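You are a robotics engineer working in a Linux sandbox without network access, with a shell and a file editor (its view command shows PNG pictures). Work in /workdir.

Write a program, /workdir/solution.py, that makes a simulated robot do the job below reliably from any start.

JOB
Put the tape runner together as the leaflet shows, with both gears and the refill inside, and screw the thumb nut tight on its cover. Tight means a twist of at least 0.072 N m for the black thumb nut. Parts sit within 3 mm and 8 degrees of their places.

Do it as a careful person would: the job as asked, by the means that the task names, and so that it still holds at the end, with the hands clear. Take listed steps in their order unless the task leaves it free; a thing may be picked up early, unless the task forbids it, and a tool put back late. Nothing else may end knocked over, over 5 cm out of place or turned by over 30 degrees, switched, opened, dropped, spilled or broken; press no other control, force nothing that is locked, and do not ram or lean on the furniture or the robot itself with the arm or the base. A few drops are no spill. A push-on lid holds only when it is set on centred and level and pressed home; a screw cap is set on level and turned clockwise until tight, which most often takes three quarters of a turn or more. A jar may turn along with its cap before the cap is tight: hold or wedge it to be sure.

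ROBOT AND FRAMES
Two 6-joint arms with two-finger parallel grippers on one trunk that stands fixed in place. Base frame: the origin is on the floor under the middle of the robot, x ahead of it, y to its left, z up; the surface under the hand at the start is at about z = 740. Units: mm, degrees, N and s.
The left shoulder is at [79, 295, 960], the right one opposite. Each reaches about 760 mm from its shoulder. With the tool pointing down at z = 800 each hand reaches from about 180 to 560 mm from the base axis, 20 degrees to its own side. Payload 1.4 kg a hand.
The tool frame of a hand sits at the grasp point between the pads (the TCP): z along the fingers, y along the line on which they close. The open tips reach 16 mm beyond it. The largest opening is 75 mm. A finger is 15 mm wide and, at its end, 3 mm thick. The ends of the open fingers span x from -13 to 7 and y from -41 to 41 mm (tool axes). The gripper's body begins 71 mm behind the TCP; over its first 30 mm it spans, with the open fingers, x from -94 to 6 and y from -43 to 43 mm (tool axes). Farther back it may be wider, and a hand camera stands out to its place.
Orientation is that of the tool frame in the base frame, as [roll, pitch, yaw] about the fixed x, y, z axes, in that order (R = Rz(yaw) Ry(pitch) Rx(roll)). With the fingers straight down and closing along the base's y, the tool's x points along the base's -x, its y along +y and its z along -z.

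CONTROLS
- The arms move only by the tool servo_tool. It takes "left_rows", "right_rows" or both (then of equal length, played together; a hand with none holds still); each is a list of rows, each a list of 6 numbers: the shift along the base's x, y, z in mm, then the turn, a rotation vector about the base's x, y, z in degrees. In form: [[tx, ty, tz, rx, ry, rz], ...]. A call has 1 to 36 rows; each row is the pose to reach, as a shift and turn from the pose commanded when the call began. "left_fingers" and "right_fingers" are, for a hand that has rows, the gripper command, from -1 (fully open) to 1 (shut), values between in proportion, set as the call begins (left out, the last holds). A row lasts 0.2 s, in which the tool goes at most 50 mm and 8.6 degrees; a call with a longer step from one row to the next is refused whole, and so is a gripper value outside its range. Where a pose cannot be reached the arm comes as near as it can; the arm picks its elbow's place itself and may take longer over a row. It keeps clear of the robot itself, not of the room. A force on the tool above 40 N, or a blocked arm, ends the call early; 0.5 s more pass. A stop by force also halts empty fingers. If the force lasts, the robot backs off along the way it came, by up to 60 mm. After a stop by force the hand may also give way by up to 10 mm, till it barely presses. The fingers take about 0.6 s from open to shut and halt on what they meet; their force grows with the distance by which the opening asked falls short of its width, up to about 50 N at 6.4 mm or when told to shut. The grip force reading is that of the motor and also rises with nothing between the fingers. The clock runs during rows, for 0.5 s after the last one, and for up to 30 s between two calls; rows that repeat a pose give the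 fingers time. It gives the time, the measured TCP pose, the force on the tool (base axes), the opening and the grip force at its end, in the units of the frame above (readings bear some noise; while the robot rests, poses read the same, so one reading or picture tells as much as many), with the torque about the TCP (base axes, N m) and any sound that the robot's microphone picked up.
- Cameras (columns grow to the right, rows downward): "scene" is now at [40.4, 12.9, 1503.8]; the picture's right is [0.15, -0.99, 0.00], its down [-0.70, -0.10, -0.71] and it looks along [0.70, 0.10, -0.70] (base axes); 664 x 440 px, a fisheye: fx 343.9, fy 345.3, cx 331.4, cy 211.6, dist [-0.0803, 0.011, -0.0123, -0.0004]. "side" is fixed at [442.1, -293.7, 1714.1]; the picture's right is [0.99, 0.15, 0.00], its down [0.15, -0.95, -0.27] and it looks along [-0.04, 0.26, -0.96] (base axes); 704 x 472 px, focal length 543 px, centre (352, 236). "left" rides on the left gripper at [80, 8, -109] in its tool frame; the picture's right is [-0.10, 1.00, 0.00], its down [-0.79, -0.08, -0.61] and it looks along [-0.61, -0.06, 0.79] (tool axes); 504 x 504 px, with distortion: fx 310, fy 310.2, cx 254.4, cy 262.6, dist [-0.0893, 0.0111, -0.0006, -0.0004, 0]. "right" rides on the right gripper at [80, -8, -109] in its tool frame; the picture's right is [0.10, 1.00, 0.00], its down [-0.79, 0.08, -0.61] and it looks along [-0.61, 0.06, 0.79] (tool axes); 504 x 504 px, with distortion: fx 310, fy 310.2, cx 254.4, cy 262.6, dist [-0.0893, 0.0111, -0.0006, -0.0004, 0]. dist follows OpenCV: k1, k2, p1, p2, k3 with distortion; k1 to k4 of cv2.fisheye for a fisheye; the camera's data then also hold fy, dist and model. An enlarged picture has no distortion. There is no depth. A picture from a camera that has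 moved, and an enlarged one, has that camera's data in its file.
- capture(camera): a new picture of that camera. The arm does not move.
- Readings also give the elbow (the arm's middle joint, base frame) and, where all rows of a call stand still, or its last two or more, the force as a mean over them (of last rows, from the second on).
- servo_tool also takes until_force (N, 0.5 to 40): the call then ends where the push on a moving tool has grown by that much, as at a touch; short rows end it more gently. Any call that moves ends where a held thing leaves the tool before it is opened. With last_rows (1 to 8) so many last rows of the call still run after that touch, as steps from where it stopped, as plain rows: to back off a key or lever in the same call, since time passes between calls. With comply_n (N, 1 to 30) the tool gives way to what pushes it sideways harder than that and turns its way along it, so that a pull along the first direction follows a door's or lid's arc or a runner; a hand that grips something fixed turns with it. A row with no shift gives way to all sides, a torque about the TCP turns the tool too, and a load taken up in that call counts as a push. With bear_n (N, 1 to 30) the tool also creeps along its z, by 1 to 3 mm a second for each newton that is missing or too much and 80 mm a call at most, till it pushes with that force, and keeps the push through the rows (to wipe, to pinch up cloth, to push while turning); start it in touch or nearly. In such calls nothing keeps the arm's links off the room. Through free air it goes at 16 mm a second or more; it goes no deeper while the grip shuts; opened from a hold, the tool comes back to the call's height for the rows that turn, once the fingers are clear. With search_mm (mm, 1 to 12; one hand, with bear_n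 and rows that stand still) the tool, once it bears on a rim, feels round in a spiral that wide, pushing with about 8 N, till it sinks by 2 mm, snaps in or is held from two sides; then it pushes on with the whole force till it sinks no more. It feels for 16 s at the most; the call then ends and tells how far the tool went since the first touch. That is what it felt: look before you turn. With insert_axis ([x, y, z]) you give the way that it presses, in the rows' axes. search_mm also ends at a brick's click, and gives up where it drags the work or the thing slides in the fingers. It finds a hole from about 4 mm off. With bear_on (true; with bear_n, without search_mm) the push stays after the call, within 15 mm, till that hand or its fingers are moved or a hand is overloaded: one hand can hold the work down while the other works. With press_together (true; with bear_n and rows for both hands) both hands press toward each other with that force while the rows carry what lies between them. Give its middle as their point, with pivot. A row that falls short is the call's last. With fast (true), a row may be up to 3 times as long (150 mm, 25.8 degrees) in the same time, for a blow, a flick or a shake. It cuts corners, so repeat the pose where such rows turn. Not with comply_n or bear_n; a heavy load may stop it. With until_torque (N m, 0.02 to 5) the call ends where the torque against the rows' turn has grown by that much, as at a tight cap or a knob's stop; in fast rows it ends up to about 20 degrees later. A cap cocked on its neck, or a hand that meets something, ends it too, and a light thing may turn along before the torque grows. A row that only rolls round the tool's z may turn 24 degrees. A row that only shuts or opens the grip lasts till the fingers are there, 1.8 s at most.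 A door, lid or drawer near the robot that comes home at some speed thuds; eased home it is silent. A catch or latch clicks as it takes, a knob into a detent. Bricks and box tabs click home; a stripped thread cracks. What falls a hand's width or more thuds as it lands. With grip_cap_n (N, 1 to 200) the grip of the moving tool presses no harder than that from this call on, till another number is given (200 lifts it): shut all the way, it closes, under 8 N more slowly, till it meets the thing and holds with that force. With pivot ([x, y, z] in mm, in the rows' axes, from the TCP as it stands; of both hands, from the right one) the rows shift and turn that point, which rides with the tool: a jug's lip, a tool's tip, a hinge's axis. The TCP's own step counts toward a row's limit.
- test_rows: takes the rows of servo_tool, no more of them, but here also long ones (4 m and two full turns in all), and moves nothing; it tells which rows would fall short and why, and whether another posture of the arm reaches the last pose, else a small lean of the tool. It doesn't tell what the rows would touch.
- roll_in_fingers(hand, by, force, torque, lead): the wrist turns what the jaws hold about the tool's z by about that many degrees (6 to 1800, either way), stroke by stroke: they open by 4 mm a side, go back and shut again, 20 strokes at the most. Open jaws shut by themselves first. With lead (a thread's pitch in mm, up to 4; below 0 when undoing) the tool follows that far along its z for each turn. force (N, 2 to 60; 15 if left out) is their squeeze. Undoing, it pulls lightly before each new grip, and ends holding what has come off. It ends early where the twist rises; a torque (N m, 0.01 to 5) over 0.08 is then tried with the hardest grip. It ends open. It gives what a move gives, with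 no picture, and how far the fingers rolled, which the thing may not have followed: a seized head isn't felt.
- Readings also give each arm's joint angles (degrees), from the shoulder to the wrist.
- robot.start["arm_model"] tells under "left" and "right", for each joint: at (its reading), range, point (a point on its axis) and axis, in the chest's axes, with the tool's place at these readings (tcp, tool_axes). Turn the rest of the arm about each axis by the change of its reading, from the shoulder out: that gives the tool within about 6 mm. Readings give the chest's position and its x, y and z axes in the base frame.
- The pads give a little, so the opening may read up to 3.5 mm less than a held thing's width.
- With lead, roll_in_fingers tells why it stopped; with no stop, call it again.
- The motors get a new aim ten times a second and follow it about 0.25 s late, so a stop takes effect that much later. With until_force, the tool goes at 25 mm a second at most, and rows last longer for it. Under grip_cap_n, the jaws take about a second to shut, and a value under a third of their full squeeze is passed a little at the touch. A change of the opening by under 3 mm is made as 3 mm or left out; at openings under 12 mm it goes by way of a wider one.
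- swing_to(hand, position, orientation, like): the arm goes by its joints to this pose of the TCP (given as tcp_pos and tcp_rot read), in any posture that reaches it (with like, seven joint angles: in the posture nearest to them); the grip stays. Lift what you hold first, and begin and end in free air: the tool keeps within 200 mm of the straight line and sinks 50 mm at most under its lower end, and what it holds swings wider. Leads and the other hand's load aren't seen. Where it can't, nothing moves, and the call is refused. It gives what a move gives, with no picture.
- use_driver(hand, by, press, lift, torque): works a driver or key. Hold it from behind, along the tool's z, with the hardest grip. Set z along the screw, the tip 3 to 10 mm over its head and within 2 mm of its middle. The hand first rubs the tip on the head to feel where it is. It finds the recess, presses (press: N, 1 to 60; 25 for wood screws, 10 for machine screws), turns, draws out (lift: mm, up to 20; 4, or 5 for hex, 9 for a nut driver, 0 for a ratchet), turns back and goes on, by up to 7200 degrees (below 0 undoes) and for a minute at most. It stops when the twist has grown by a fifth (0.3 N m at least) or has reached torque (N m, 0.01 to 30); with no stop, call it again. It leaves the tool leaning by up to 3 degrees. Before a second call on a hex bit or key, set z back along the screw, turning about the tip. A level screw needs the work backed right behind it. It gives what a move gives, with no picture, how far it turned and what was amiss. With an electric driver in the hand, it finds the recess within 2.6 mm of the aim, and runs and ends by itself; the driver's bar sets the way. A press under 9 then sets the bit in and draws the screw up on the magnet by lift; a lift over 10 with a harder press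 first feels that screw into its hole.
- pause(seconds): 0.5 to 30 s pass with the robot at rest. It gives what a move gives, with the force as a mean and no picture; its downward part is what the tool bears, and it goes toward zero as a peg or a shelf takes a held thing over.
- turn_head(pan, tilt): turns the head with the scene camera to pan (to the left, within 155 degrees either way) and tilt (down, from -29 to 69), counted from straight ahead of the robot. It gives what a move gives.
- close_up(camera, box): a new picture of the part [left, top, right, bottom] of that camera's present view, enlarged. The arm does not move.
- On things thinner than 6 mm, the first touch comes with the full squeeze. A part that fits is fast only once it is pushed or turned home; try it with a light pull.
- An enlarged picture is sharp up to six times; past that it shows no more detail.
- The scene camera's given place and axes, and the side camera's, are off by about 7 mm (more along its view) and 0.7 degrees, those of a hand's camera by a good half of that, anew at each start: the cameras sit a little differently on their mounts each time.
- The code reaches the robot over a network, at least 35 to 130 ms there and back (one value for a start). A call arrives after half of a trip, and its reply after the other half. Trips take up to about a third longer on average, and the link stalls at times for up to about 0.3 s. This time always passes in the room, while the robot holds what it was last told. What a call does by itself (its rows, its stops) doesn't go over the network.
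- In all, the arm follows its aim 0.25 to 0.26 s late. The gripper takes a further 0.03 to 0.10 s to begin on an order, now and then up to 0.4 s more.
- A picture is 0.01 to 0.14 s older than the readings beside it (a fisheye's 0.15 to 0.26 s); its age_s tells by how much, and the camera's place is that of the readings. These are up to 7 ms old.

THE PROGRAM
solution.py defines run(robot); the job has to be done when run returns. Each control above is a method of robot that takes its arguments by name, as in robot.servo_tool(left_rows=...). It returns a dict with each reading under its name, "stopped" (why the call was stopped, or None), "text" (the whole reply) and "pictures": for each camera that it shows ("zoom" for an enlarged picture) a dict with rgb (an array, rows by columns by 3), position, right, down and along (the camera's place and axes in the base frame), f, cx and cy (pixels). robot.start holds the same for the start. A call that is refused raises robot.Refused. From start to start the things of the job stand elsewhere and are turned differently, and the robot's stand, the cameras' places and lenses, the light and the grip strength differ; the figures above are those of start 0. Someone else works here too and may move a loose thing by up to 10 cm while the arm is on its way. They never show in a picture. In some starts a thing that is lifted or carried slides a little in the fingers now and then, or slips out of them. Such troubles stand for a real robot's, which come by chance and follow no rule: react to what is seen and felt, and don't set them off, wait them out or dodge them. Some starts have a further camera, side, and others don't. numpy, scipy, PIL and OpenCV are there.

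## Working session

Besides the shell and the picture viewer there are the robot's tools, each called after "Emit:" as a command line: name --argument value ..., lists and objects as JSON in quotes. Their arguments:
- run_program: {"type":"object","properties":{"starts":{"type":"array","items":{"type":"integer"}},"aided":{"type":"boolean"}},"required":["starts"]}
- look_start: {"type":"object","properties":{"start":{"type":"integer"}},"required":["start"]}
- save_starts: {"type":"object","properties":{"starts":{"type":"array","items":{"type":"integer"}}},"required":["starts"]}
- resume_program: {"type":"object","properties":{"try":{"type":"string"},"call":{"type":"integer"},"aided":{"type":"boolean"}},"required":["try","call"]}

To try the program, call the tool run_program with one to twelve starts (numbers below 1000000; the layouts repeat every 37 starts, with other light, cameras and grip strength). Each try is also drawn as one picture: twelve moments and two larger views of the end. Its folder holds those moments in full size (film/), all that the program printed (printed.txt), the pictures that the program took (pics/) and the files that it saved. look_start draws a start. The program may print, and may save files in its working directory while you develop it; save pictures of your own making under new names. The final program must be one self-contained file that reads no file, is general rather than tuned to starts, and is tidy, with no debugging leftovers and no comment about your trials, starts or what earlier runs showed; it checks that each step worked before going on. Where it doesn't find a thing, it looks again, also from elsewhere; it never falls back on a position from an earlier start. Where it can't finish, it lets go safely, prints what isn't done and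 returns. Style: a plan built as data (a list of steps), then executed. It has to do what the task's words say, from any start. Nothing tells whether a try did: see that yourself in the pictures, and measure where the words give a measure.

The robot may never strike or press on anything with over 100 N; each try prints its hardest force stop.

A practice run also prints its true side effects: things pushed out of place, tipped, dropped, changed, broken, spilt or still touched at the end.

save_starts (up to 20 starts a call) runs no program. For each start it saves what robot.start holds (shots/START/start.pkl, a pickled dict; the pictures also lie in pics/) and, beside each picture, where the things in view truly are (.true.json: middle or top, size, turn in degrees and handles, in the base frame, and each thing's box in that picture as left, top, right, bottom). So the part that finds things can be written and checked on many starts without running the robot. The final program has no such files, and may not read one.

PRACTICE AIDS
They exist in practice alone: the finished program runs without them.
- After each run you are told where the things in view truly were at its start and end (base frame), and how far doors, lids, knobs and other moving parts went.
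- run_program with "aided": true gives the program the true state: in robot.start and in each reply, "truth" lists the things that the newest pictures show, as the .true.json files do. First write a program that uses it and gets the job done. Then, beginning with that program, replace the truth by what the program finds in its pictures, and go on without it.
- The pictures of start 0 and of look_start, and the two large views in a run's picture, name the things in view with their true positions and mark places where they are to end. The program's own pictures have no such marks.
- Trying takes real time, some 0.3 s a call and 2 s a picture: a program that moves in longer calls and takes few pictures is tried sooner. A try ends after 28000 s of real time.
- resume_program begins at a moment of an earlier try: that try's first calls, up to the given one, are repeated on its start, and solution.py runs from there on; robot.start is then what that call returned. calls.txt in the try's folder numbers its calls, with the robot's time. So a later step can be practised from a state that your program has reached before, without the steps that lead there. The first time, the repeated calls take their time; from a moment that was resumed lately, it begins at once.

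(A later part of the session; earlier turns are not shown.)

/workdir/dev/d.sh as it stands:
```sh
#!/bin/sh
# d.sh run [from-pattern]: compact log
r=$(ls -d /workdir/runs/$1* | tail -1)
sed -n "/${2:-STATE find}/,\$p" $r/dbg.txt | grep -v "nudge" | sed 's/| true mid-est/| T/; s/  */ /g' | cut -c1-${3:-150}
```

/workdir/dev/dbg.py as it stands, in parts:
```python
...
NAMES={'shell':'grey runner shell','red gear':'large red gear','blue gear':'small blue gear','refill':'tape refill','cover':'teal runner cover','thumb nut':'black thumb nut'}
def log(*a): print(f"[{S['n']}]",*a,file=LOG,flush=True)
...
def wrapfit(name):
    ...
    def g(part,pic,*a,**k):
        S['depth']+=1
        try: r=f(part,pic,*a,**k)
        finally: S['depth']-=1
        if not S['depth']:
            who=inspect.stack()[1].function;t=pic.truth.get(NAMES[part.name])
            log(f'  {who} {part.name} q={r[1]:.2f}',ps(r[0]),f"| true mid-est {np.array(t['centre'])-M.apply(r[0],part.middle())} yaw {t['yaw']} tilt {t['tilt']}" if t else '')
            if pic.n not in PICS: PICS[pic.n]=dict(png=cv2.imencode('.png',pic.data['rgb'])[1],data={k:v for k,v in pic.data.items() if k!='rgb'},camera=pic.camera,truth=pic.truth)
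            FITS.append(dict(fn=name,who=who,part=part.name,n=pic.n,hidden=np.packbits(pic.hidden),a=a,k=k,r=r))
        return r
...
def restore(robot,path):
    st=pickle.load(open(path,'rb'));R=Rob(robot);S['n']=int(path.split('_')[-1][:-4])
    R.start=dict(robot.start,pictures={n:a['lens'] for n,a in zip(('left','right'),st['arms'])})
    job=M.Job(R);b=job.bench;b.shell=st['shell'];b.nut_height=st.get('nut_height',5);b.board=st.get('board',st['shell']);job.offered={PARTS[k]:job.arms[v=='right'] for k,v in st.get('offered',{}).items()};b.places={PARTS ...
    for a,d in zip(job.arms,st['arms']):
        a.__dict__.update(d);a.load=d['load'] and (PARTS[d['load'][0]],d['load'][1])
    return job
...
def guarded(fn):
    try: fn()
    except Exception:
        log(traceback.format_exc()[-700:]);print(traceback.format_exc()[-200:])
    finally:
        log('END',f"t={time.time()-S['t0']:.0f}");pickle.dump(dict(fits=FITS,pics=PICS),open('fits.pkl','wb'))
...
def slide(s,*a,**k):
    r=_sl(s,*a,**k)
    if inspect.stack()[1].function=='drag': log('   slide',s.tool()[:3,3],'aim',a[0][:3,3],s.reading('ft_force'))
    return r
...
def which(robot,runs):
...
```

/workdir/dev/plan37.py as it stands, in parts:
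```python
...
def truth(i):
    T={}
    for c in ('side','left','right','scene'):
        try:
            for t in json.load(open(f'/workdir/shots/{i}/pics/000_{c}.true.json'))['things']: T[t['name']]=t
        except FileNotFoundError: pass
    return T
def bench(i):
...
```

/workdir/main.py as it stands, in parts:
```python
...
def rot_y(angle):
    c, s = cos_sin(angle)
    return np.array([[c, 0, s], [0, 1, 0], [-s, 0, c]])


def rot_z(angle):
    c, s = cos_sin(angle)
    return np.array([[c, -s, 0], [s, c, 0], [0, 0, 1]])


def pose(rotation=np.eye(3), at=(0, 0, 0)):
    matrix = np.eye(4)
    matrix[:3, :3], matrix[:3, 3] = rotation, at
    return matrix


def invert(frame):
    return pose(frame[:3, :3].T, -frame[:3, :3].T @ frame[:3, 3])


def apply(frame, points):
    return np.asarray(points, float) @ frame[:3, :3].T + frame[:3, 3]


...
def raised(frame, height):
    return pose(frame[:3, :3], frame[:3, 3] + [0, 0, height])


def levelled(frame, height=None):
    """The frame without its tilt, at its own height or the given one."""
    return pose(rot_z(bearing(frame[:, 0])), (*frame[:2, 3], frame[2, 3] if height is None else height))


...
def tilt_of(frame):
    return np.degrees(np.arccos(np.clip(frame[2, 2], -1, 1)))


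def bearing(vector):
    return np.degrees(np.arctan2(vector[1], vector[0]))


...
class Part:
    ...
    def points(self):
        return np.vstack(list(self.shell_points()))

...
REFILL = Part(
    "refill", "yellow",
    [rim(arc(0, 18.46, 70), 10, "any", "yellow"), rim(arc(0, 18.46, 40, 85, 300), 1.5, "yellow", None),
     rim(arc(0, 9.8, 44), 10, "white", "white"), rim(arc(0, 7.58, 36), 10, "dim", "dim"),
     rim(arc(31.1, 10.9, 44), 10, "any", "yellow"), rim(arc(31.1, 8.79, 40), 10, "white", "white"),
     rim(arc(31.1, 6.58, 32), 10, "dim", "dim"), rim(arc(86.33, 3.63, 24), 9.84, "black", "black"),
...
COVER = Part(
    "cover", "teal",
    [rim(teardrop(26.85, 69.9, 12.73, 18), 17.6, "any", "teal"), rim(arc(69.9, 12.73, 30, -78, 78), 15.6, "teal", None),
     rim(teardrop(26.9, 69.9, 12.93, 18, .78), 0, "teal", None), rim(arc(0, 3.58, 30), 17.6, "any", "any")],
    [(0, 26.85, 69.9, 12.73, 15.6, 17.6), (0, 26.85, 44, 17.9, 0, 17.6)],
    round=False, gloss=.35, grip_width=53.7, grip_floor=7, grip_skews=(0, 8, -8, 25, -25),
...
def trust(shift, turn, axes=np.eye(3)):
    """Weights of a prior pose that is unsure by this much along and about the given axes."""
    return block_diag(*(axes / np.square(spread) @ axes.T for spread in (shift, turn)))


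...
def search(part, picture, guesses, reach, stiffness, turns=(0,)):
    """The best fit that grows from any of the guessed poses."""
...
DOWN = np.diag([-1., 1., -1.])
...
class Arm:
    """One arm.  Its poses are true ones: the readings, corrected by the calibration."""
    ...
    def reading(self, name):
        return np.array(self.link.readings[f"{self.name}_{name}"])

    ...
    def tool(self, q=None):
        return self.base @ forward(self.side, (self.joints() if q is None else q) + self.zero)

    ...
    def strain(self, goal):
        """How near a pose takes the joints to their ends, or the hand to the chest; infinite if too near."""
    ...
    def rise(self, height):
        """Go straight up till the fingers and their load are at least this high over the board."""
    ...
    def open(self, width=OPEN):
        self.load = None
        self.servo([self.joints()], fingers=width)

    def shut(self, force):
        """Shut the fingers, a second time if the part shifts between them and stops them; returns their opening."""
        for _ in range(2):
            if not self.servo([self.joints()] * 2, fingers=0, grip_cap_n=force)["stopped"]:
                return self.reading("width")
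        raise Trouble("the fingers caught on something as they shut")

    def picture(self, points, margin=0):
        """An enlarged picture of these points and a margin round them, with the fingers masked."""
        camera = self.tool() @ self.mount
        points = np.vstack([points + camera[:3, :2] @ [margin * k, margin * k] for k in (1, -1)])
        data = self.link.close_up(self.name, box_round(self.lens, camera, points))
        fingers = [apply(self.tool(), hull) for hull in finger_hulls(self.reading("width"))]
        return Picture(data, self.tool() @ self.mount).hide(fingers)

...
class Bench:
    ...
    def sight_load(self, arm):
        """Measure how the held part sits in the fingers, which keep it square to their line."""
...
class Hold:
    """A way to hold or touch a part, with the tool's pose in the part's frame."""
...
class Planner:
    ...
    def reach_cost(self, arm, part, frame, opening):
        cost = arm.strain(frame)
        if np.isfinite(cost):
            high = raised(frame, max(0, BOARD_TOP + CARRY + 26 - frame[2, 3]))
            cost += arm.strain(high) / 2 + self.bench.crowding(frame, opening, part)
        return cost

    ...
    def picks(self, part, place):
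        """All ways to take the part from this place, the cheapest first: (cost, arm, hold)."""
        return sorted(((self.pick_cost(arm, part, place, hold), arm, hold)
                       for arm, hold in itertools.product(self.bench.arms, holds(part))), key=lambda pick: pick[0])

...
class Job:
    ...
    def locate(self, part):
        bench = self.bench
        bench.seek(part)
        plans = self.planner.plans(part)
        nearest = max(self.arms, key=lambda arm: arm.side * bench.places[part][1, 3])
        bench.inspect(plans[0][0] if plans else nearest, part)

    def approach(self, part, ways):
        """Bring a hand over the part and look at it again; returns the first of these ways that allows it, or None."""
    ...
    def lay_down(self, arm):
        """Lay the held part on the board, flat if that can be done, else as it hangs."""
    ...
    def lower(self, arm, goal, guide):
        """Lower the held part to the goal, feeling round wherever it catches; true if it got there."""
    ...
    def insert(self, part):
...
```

```bash
cd /workdir; ls runs | tail -14; sh dev/d.sh 044 RESUME 190 | head -70; cat dev/show.py
```

```text
041_start18
041_start19
041_start26
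041_start40
041_start55
041_start56
041_start7
042_start40
043_start19
044_start40
045_start11
045_start12
045_start13
045_start2
[0] RESUME (0.0, '/workdir/runs/041_start40/state_62.pkl')
[62] locate ['cover'] t=0
[62] plans 0 []
[65] inspect cover q=0.96 [635.6 -28.9 745.9] yaw -98.4 tilt 12.4 | T [ 3.6 9.4 -0.4] yaw -97.0 tilt 12
[65] drag ['cover'] t=3
[65] drags 111 [('left', 42, array([-30.3, 17.5, 0. ]))]
[65] approach ['cover'] t=4
[75] approach cover q=0.90 [642.4 -26.6 745.4] yaw -100.0 tilt 11.2 | T [0.7 6.1 0.3] yaw -101.0 tilt 11
[75] lower ['left'] t=16
[83] settle [-1.3 -0.5 -0.8 -0. 0. 0.1]
[89] lower -> True
[91] slide [636.3 -23.6 775.9] aim [631. -20.1 775.6] [ 3.1 -2.1 0.9]
[92] drag cover q=0.85 [641.6 -26.9 744.6] yaw -101.0 tilt 10.7 | T [2.1 5.3 1. ] yaw -102.0 tilt 11
[93] slide [627.7 -19.3 777.9] aim [626.2 -17.8 775.9] [ 3.4 -2. 1. ]
[94] drag cover q=0.92 [641.3 -26.7 744.7] yaw -101.1 tilt 11.2 | T [2.3 6.1 0.9] yaw -102.0 tilt 11
[97] locate ['cover'] t=41
[97] plans 0 []
[105] inspect cover q=0.97 [641. -29.9 745.5] yaw -102.1 tilt 11.1 | T [ 3.2 9.1 -0.3] yaw -101.0 tilt 11
[105] drag ['cover'] t=52
[105] drags 93 [('left', 42, array([-60., 0., 0.]))]
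[105] approach ['cover'] t=52
[113] approach cover q=0.82 [647.5 -27.4 745.2] yaw -104.1 tilt 10.5 | T [ 0.6 4.5 -0.9] yaw -105.0 tilt 10
[113] lower ['left'] t=62
[116] settle [ 0.5 0.1 -2.3 0.2 0.3 0.1]
[123] lower -> True
[125] slide [643.1 -27.3 775.1] aim [636.1 -29.1 774.8] [ 3.9 -1.6 0.5]
[126] drag cover q=0.85 [644.7 -29.2 744.1] yaw -109.4 tilt 10.4 | T [1.9 4.6 0.2] yaw -109.0 tilt 10
[127] slide [634.3 -26.6 776.3] aim [631.1 -27.3 775.1] [ 3.5 -2.1 -0.4]
[128] drag cover q=0.91 [643.5 -29. 744.7] yaw -107.6 tilt 10.6 | T [2.3 4.8 0.8] yaw -109.0 tilt 10
[129] slide [622. -26. 778.5] aim [622.3 -26.6 776.3] [ 2.6 -0.1 -0.3]
[130] drag cover q=0.94 [639. -28.6 744.6] yaw -108.7 tilt 11.1 | T [2.3 6.3 1. ] yaw -109.0 tilt 11
[133] locate ['cover'] t=90
[133] plans 0 []
[141] inspect cover q=0.96 [639. -32. 745.5] yaw -109.8 tilt 10.9 | T [ 2.8 9.4 -0.3] yaw -109.0 tilt 11
[141] drag ['cover'] t=102
[141] drags 105 [('left', 42, array([-52., 30., 0.]))]
[141] approach ['cover'] t=102
[149] approach cover q=0.89 [641.7 -28.9 745.1] yaw -109.2 tilt 11.0 | T [0.9 5.5 0.4] yaw -110.0 tilt 11
[149] lower ['left'] t=112
[155] settle [-0.1 0.5 0.8 0.1 0.1 0. ]
[161] lower -> True
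[163] slide [635.9 -26. 775.5] aim [631.8 -23.5 776.2] [ 4.1 -1.5 0.7]
[164] drag cover q=0.89 [643. -28.3 744.5] yaw -112.2 tilt 10.7 | T [2.9 4.3 0.6] yaw -111.0 tilt 10
[165] slide [629. -21.7 777.1] aim [625.5 -20. 775.5] [ 4. -1.2 -0.1]
[166] drag cover q=0.95 [637.6 -23.7 745.4] yaw -111.2 tilt 11.8 | T [ 2.6 4. -0.2] yaw -110.0 tilt 11
[167] slide [619.2 -16. 779.2] aim [618.6 -15.7 777.1] [ 2.8 -1.9 0.6]
[168] drag cover q=0.96 [634.9 -21.3 744.9] yaw -106.4 tilt 11.9 | T [1.2 4.4 1. ] yaw -107.0 tilt 12
[171] END t=140
"""show.py run [filter...]: overlay sheet of logged fits"""
import sys,pickle,glob;sys.path.insert(0,'/workdir')
import numpy as np,cv2,main as M
PARTS={p.name:p for p in (M.SHELL,M.RED_GEAR,M.BLUE_GEAR,M.REFILL,M.COVER,M.NUT)}
def load(run): return pickle.load(open(f'/workdir/runs/{run}/fits.pkl','rb'))
def picture(D,f):
    p=D['pics'][f['n']];rgb=cv2.imdecode(p['png'],1);pic=M.Picture(dict(p['data'],rgb=rgb),p['camera']);pic.rgb=rgb;pic.truth=p['truth']
    pic.hidden=np.unpackbits(f['hidden'])[:pic.hidden.size].reshape(pic.hidden.shape);return pic
def draw(part,pic,place,text='',size=400):
    im=pic.rgb.copy();cs,_=cv2.findContours(pic.hidden,cv2.RETR_LIST,cv2.CHAIN_APPROX_SIMPLE);cv2.drawContours(im,cs,-1,(0,160,255),1)
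    o=M.Outline(part,pic,place)
    if len(o.pixels):
        d,w=o.match(3)
        for p,dd,ww in zip(o.pixels,d,w): cv2.circle(im,tuple(np.round(p*8).astype(int)),11,(0,255,0) if abs(dd)<1.5 and ww>.3 else (255,0,255),-1,cv2.LINE_AA,3)
    im=cv2.resize(im,(size,size),interpolation=cv2.INTER_AREA);cv2.putText(im,text,(3,14),0,.5,(0,0,0),3);cv2.putText(im,text,(3,14),0,.5,(255,255,255),1);return im
def sheet(ims,path='/workdir/v/f.png',n=4):
    h=ims[0].shape[0];n=min(n,len(ims));S=np.zeros((h*((len(ims)+n-1)//n),h*n,3),np.uint8)
    for k,i in enumerate(ims): S[h*(k//n):h*(k//n+1),h*(k%n):h*(k%n+1)]=i
    cv2.imwrite(path,S[...,::-1])
if __name__=='__main__':
    ims=[]
    for a in sys.argv[1:]:
        if '_start' in a: D=load(a);continue
        for f in D['fits']:
            if a==str(f['n']) or (not a.isdigit() and all(x in f['who']+' '+f['part'] for x in a.split(','))):
                ims.append(draw(PARTS[f['part']],picture(D,f),f['r'][0],f"{f['n']} {f['who']} {f['r'][1]:.2f}"))
    sheet(ims[:16])
```

```bash
cd /workdir; cat > dev/hard.py <<'E'
import sys;sys.path.insert(0,'/workdir/dev')
from plan37 import *
for i in range(37):
    job=bench(i);b=job.bench
    for p in (M.REFILL,M.COVER):
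        P=b.places[p];c=job.planner.picks(p,P)[0]
        if c[0]>2.5: print(i,p.name,P[:3,3],'yaw %.0f tilt %.0f'%(M.bearing(P[:,0]),M.tilt_of(P)),'edge x',round(b.board[0,3]+95),'best %.1f'%c[0],c[1].name,c[2].lean,c[2].skew, 'r',[round(np.hypot(*(P[:2,3]-[60,300*s]))) for s in (1,-1)])
E
python3 dev/hard.py
```

```text
0 cover [610.3  79.7 745.7] yaw -70 tilt 13 edge x 537 best 8.7 left 40 25 r [593, 669]
1 refill [552.7 187.6 740. ] yaw -96 tilt 0 edge x 525 best inf left -40 0 r [505, 693]
3 cover [638.5 -19.4 745.7] yaw -97 tilt 12 edge x 625 best inf left -40 0 r [661, 643]
4 cover [631.5  13.2 749.2] yaw -110 tilt 0 edge x 625 best 3.5 right 48 -8 r [639, 652]
5 cover [582.3  43.2 746.9] yaw 87 tilt 15 edge x 575 best 9.1 left 48 25 r [582, 625]
6 cover [ 535.1 -126.2  746.2] yaw 109 tilt 14 edge x 525 best 5.0 right 48 25 r [638, 506]
7 cover [587.   71.8 746.2] yaw -92 tilt 13 edge x 575 best 6.7 left 48 25 r [574, 645]
10 cover [ 620.7 -206.8  748. ] yaw 74 tilt 12 edge x 625 best 5.0 right 48 -25 r [756, 568]
15 refill [622.2  96.2 749. ] yaw 92 tilt 0 edge x 625 best 3.9 left 48 10 r [598, 688]
18 refill [655.2 260.2 740. ] yaw 92 tilt 0 edge x 625 best 10.6 left 40 40 r [597, 817]
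18 cover [637.9 -69.7 745.8] yaw 96 tilt 13 edge x 625 best inf left -40 0 r [686, 622]
19 cover [619.9 -67.2 748.1] yaw -88 tilt 21 edge x 625 best inf left -40 0 r [670, 606]
22 refill [536.7 196.9 743.7] yaw 177 tilt 15 edge x 575 best 6.4 left 10 40 r [488, 689]
24 cover [602.5 -98.8 749.2] yaw 91 tilt 0 edge x 625 best 3.1 right 48 -8 r [673, 579]
25 refill [632.3 158.3 746.2] yaw 87 tilt 24 edge x 625 best inf left -40 0 r [590, 733]
30 refill [557.6 -26.2 740. ] yaw -91 tilt 0 edge x 525 best 5.0 right 30 -10 r [595, 568]
34 cover [575.3  36.9 749.6] yaw 78 tilt 18 edge x 575 best inf left -40 0 r [579, 616]
```

```bash
cd /workdir; cat > dev/pinch.py <<'E'
import sys,itertools;sys.path.insert(0,'/workdir')
import numpy as np, main as M
from main import *
BORE={COVER:3.58,REFILL:7.58}
def pinches(part):
    bore=BORE[part];opening=part.radius+4
    for yaw,lean,side in itertools.product(range(0,360,15),(30,38,45,52,58),(1,-1)):
        rotation=rot_z(yaw)@rot_y(-lean)@DOWN
        if side*rotation[0,1]>-.1:
            corner=[7,side*(opening/2+1.5),16]
            h=Hold(pose(rotation,[0,0,part.height-min(4.5,.8*bore)]-rotation@corner),lean,0,opening);h.side=side
            h.off=np.degrees(np.arccos(np.clip(side*rotation[0,1],-1,1)));yield h
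def ranked(job,part):
    pl=job.planner;P=job.bench.places[part]
    o=[(pl.reach_cost(a,part,P@h.tool,h.opening)+(h.off/50)**2+((h.lean-42)/12)**2,a,h) for a in job.arms for h in pinches(part)]
    return sorted([x for x in o if np.isfinite(x[0])],key=lambda x:x[0])
if __name__=='__main__':
    sys.path.insert(0,'/workdir/dev');from plan37 import bench
    for i in range(37):
        job=bench(i);b=job.bench
        for p in (M.RED_GEAR,M.BLUE_GEAR,M.REFILL,M.COVER):
            if p in BORE and job.planner.picks(p,b.places[p])[0][0]>2.5:
                r=ranked(job,p);print(i,p.name,len(r),[(round(c,1),a.name,h.lean,round(h.off),round(a.strain(b.places[p]@h.tool),1)) for c,a,h in r[:3]])
            b.fitted.append(p);del b.places[p]
E
python3 dev/pinch.py | sed 's/np.float64//g'
```

```text
0 cover 23 [((0.1), 'left', 45, 0, (0.0)), ((0.2), 'left', 45, 15, (0.0)), ((0.5), 'left', 38, 0, (0.2))]
1 refill 36 [((0.1), 'left', 45, 0, (0.0)), ((0.1), 'left', 38, 0, (0.0)), ((0.2), 'left', 45, 15, (0.0))]
3 cover 9 [((1.4), 'right', 52, 30, (0.2)), ((1.7), 'right', 52, 45, (0.1)), ((1.9), 'right', 58, 15, (0.0))]
4 cover 22 [((0.1), 'left', 45, 0, (0.0)), ((0.2), 'left', 45, 15, (0.0)), ((0.2), 'left', 45, 15, (0.0))]
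5 cover 28 [((0.2), 'left', 45, 15, (0.0)), ((0.4), 'left', 45, 0, (0.1)), ((0.4), 'left', 45, 30, (0.0))]
6 cover 53 [((0.1), 'right', 45, 0, (0.0)), ((0.1), 'right', 38, 0, (0.0)), ((0.2), 'right', 45, 15, (0.0))]
7 cover 30 [((0.1), 'left', 45, 0, (0.0)), ((0.2), 'left', 45, 15, (0.0)), ((0.2), 'left', 45, 15, (0.0))]
10 cover 27 [((0.1), 'right', 45, 0, (0.0)), ((0.2), 'right', 45, 15, (0.0)), ((0.2), 'right', 45, 15, (0.0))]
15 refill 20 [((0.1), 'left', 45, 0, (0.0)), ((0.1), 'left', 38, 0, (0.0)), ((0.2), 'left', 45, 15, (0.0))]
18 refill 20 [((0.1), 'left', 45, 0, (0.0)), ((0.1), 'left', 38, 0, (0.0)), ((0.2), 'left', 45, 15, (0.0))]
18 cover 10 [((0.7), 'right', 52, 0, (0.0)), ((0.8), 'right', 52, 15, (0.0)), ((1.0), 'right', 52, 15, (0.1))]
19 cover 8 [((1.4), 'right', 52, 30, (0.2)), ((1.6), 'right', 52, 15, (0.4)), ((1.8), 'right', 58, 0, (0.0))]
22 refill 41 [((0.2), 'left', 45, 15, (0.0)), ((0.2), 'left', 38, 15, (0.0)), ((0.4), 'left', 45, 30, (0.0))]
24 cover 40 [((0.1), 'right', 45, 0, (0.0)), ((0.1), 'right', 38, 0, (0.0)), ((0.2), 'right', 45, 15, (0.0))]
25 refill 8 [((1.0), 'left', 52, 15, (0.0)), ((1.7), 'left', 52, 0, (0.4)), ((1.8), 'left', 52, 30, (0.3))]
30 refill 49 [((0.1), 'left', 45, 0, (0.0)), ((0.1), 'right', 45, 0, (0.0)), ((0.1), 'left', 38, 0, (0.0))]
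34 cover 26 [((0.2), 'left', 45, 15, (0.0)), ((0.3), 'left', 45, 0, (0.1)), ((0.4), 'left', 45, 30, (0.0))]
```

```bash
cd /workdir; cat > dev/pinch_test.py <<'E'
from dbg import *
import pinch as PN
M.Arm.has_lost=lambda s:s.reading('width')<5
def see(job,arm,part,place,tag):
    pic=arm.picture(M.apply(place,part.points()),14)
    p,q=M.search(part,pic,[place,M.levelled(place,749)],8,M.trust(5,(8,8,10)),range(-16,17,4))
    t=pic.truth.get(NAMES[part.name]);log(tag,t and (t['centre'],t['yaw'],t['tilt']),'w',arm.reading('width'),'tool',arm.tool()[:3,3],arm.reading('ft_force'))
    return p if q>.4 else place
def test(robot,path,part,force=20):
    def go():
        job=restore(robot,path);b=job.bench
        for k in range(3):
            job.locate(part)
            r=PN.ranked(job,part)
            arm,hold,_=job.approach(part,[(a,h,0) for c,a,h in r]);log('PINCH',arm.name,hold.lean,hold.off,hold.side)
            place=b.places[part];goal=place@hold.tool
            place=see(job,arm,part,place,'above')
            job.lower(arm,goal,3)
            see(job,arm,part,place,'down')
            w=arm.shut(force)
            place=see(job,arm,part,place,'shut')
            if w<5:
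                arm.open(hold.opening);arm.rise(M.CARRY);arm.open();continue
            in_hand=M.invert(arm.tool())@place
            arm.load=part,in_hand
            arm.slide(M.raised(arm.tool(),18),5)
            see(job,arm,part,arm.tool()@in_hand,'lift18')
            arm.rise(M.CARRY)
            see(job,arm,part,arm.tool()@in_hand,'lift')
            b.sight_load(arm)
            job.lay_down(arm)
            job.locate(part)
            break
    guarded(go)
E
cat > solution.py <<'E'
import sys; sys.path.insert(0,'/workdir/dev')
from pinch_test import *
def run(robot): test(robot,which(robot,['041']),M.COVER)
E
```

```text
(no output)
```

Emit:
resume_program --try "041_start40" --call 62 --aided true

```text
start 40: the program ran to its end; ended at 138 s after 46 calls; force stops 0; side effects: none; picture: runs/046_start40/film.png
truly, at the start (base frame, mm): large red gear middle [411.0, 149.0, 756.0], turned -66.0 degrees; small blue gear middle [369.0, -105.0, 756.0], turned 102.0 degrees; tape refill middle [544.0, 303.0, 752.0], turned 99.0 degrees; teal runner cover middle [637.0, -47.0, 755.0], turned -97.0 degrees; black thumb nut middle [427.0, 4.0, 754.0], turned 170.0 degrees; runner parts board middle [495.0, 30.0, 747.0], turned -90.0 degrees; grey runner shell middle [530.0, 26.0, 762.0], turned -90.0 degrees
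truly, at the end (base frame, mm): large red gear middle [411.0, 149.0, 756.0], turned -66.0 degrees; small blue gear middle [369.0, -105.0, 756.0], turned 102.0 degrees; tape refill middle [544.0, 303.0, 752.0], turned 99.0 degrees; teal runner cover middle [517.0, 165.0, 758.0], turned -33.0 degrees; black thumb nut middle [427.0, 4.0, 754.0], turned 170.0 degrees; runner parts board middle [495.0, 30.0, 747.0], turned -90.0 degrees; grey runner shell middle [530.0, 26.0, 762.0], turned -90.0 degrees; tape runner leaflet middle [794.0, 152.0, 873.0], turned -87.0 degrees; foam sticker f middle [640.0, -473.0, 754.0], turned -90.0 degrees; red foam heart middle [637.0, -539.0, 754.0], turned -90.0 degrees
```

```bash
cd /workdir; sed 's/| true mid-est/| T/; s/  */ /g' runs/046_start40/dbg.txt | cut -c1-170; python3 dev/show.py 046_start40 cover
```

```text
[0] RESUME (0.0, '/workdir/runs/041_start40/state_62.pkl')
[62] locate ['cover'] t=0
[62] plans 0 []
[65] inspect cover q=0.96 [635.3 -28.5 745.8] yaw -98.3 tilt 12.4 | T [ 3.8 9.1 -0.3] yaw -97.0 tilt 12
[65] approach ['cover'] t=3
[74] approach cover q=0.93 [637.5 -25.5 745.6] yaw -97.2 tilt 11.9 | T [1.2 6.2 0.3] yaw -97.0 tilt 12
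[74] PINCH left 58 14.999999999999996 -1
[75] see cover q=0.94 [637.3 -25.5 745.7] yaw -97.0 tilt 11.9 | T [1.3 6.2 0.3] yaw -97.0 tilt 12
[75] above ([637.0, -47.0, 755.0], -97.0, 12) w 31.3 tool [645.4 -11.1 804.6] [-0.7 1.1 -0.4]
[75] lower ['left'] t=12
[76] nudge [-3.9 4. -5. 0.8 -0.3 1. ] -> [-3.7 2.3 13.3 0.3 1.6 -0.6] [10.7 -5.5 -3.1]
[77] nudge [ 3.2 -1.9 -5. -0.3 -1.3 0.5] -> [ 3.3 -0.2 18.2 -0.2 -0.6 0.1] [ 0.2 -0.4 -0.5]
[78] nudge [-2.8 0.1 -5. 0.2 0.5 -0.1] -> [-0.7 -1. 11.8 -0.1 -0.1 -0.1] [-11.4 6.5 1.9]
[79] nudge [ 0.6 0.8 -4.1 0.1 0.1 0. ] -> [-0.5 -1. 11.8 -0.1 -0.2 -0.1] [-2.9 1.6 0.8]
[80] nudge [ 0.4 0.8 -4.1 0.1 0.1 0.1] -> [ 0.5 -1.5 11.2 -0.2 -0.5 -0.1] [ 0.4 -1.5 1. ]
[81] nudge [-0.4 1.3 -3.5 0.2 0.5 0.1] -> [-0.8 -0.8 4.2 0.1 0.2 -0.1] [-13.4 5.9 1.6]
[82] nudge [ 0.7 0.6 2.3 -0.1 -0.2 0.1] -> [-0.8 -0.8 4.2 0.1 0.2 -0. ] [ 7.8 -4.7 -0.4]
[83] nudge [ 0.7 0.7 2.4 -0.1 -0.1 0. ] -> [-0.1 1.5 4.2 0.2 0.3 0. ] [ 3.8 -2.1 -1.6]
[83] settle [ 0.1 -1.5 2.8 -0.2 -0.3 -0. ]
[84] nudge [ 0.1 -0.7 -3. -0.1 -0.1 -0. ] -> [ 1.2 1.2 3.3 -0.1 -0.2 0.3] [-10.7 6.3 1.9]
[85] nudge [-0.6 -0.6 -3. 0. 0.1 -0.1] -> [ 2.3 0.6 3.6 -0.1 -0.4 0.2] [ 7.9 -3.3 -0.6]
[86] nudge [-1.2 -0.3 -3. 0.1 0.2 -0.1] -> [ 1.1 0.8 0.2 -0.1 -0.2 0.1] [-10.6 5.6 1.7]
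[87] nudge [-0.2 -0.1 -3. 0. 0. -0. ] -> [ 2. 0.3 0.4 -0.3 -0.4 0.1] [-8.5 5.4 2. ]
[88] nudge [-0.3 -0. -2.8 0. 0.1 -0. ] -> [ 2.7 -0. 0.7 -0.4 -0.6 0.1] [ 0.4 -0.1 1.5]
[89] nudge [0. 0. 6.8 0. 0. 0. ] -> [ 2.2 0.7 0.5 -0.1 -0.3 0.2] [-3.6 2.5 -0.7]
[89] lower -> True
[90] see cover q=0.77 [636. -25.8 745.5] yaw -97.1 tilt 13.7 | T [3.4 6.5 0.4] yaw -98.0 tilt 12
[90] down ([638.0, -47.0, 755.0], -98.0, 12) w 31.3 tool [643. -5.8 775.4] [-3.6 2.5 -0.7]
[90] HOLD l-17/47
[91] shut 23.2
[92] see cover q=0.73 [636.7 -25. 744.7] yaw -97.8 tilt 13.7 | T [4. 6.7 1.1] yaw -98.0 tilt 12
[92] shut ([639.0, -46.0, 755.0], -98.0, 12) w 23.2 tool [642.4 -6.5 775.2] [ 8.9 -4.6 0. ]
[94] see cover q=0.80 [632.5 -23.3 753.6] yaw -95.5 tilt 14.8 | T [ 2. 7.2 -0.3] yaw -97.0 tilt 13
[94] lift18 ([634.0, -44.0, 762.0], -97.0, 13) w 23.2 tool [639.2 -4.5 784.2] [10.7 -5.6 -2.3]
[96] see cover q=0.72 [631.3 -23. 795.9] yaw -94.4 tilt 15.3 | T [0.5 7. 0.7] yaw -97.0 tilt 13
[96] lift ([632.0, -44.0, 805.0], -97.0, 13) w 23.2 tool [638.1 -4.6 826.5] [-8.9 5. -1.2]
[97] sight_load cover q=0.68 [631.7 -22.9 795.8] yaw -96.4 tilt 15.4 | T [1. 6.8 1.5] yaw -97.0 tilt 13
[97] in hand [ 22.3 -17.2 23. ] up [-49.8 0.5] x -55.2
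[97] lay_down ['left'] t=31
[102] settle [ 0.6 -0.8 0.3 0. 0.1 -0.1]
[102] let_go ['left'] t=39
[104] locate ['cover'] t=41
[104] plans 9 [('left', 0, 20, 0, True), ('left', 8, 20, 8, True)]
[108] inspect cover q=1.00 [489.6 175.2 749.5] yaw -32.9 tilt 0.6 | T [ 3.9 5. -0.1] yaw -33.0 tilt 0
[108] END t=45
```

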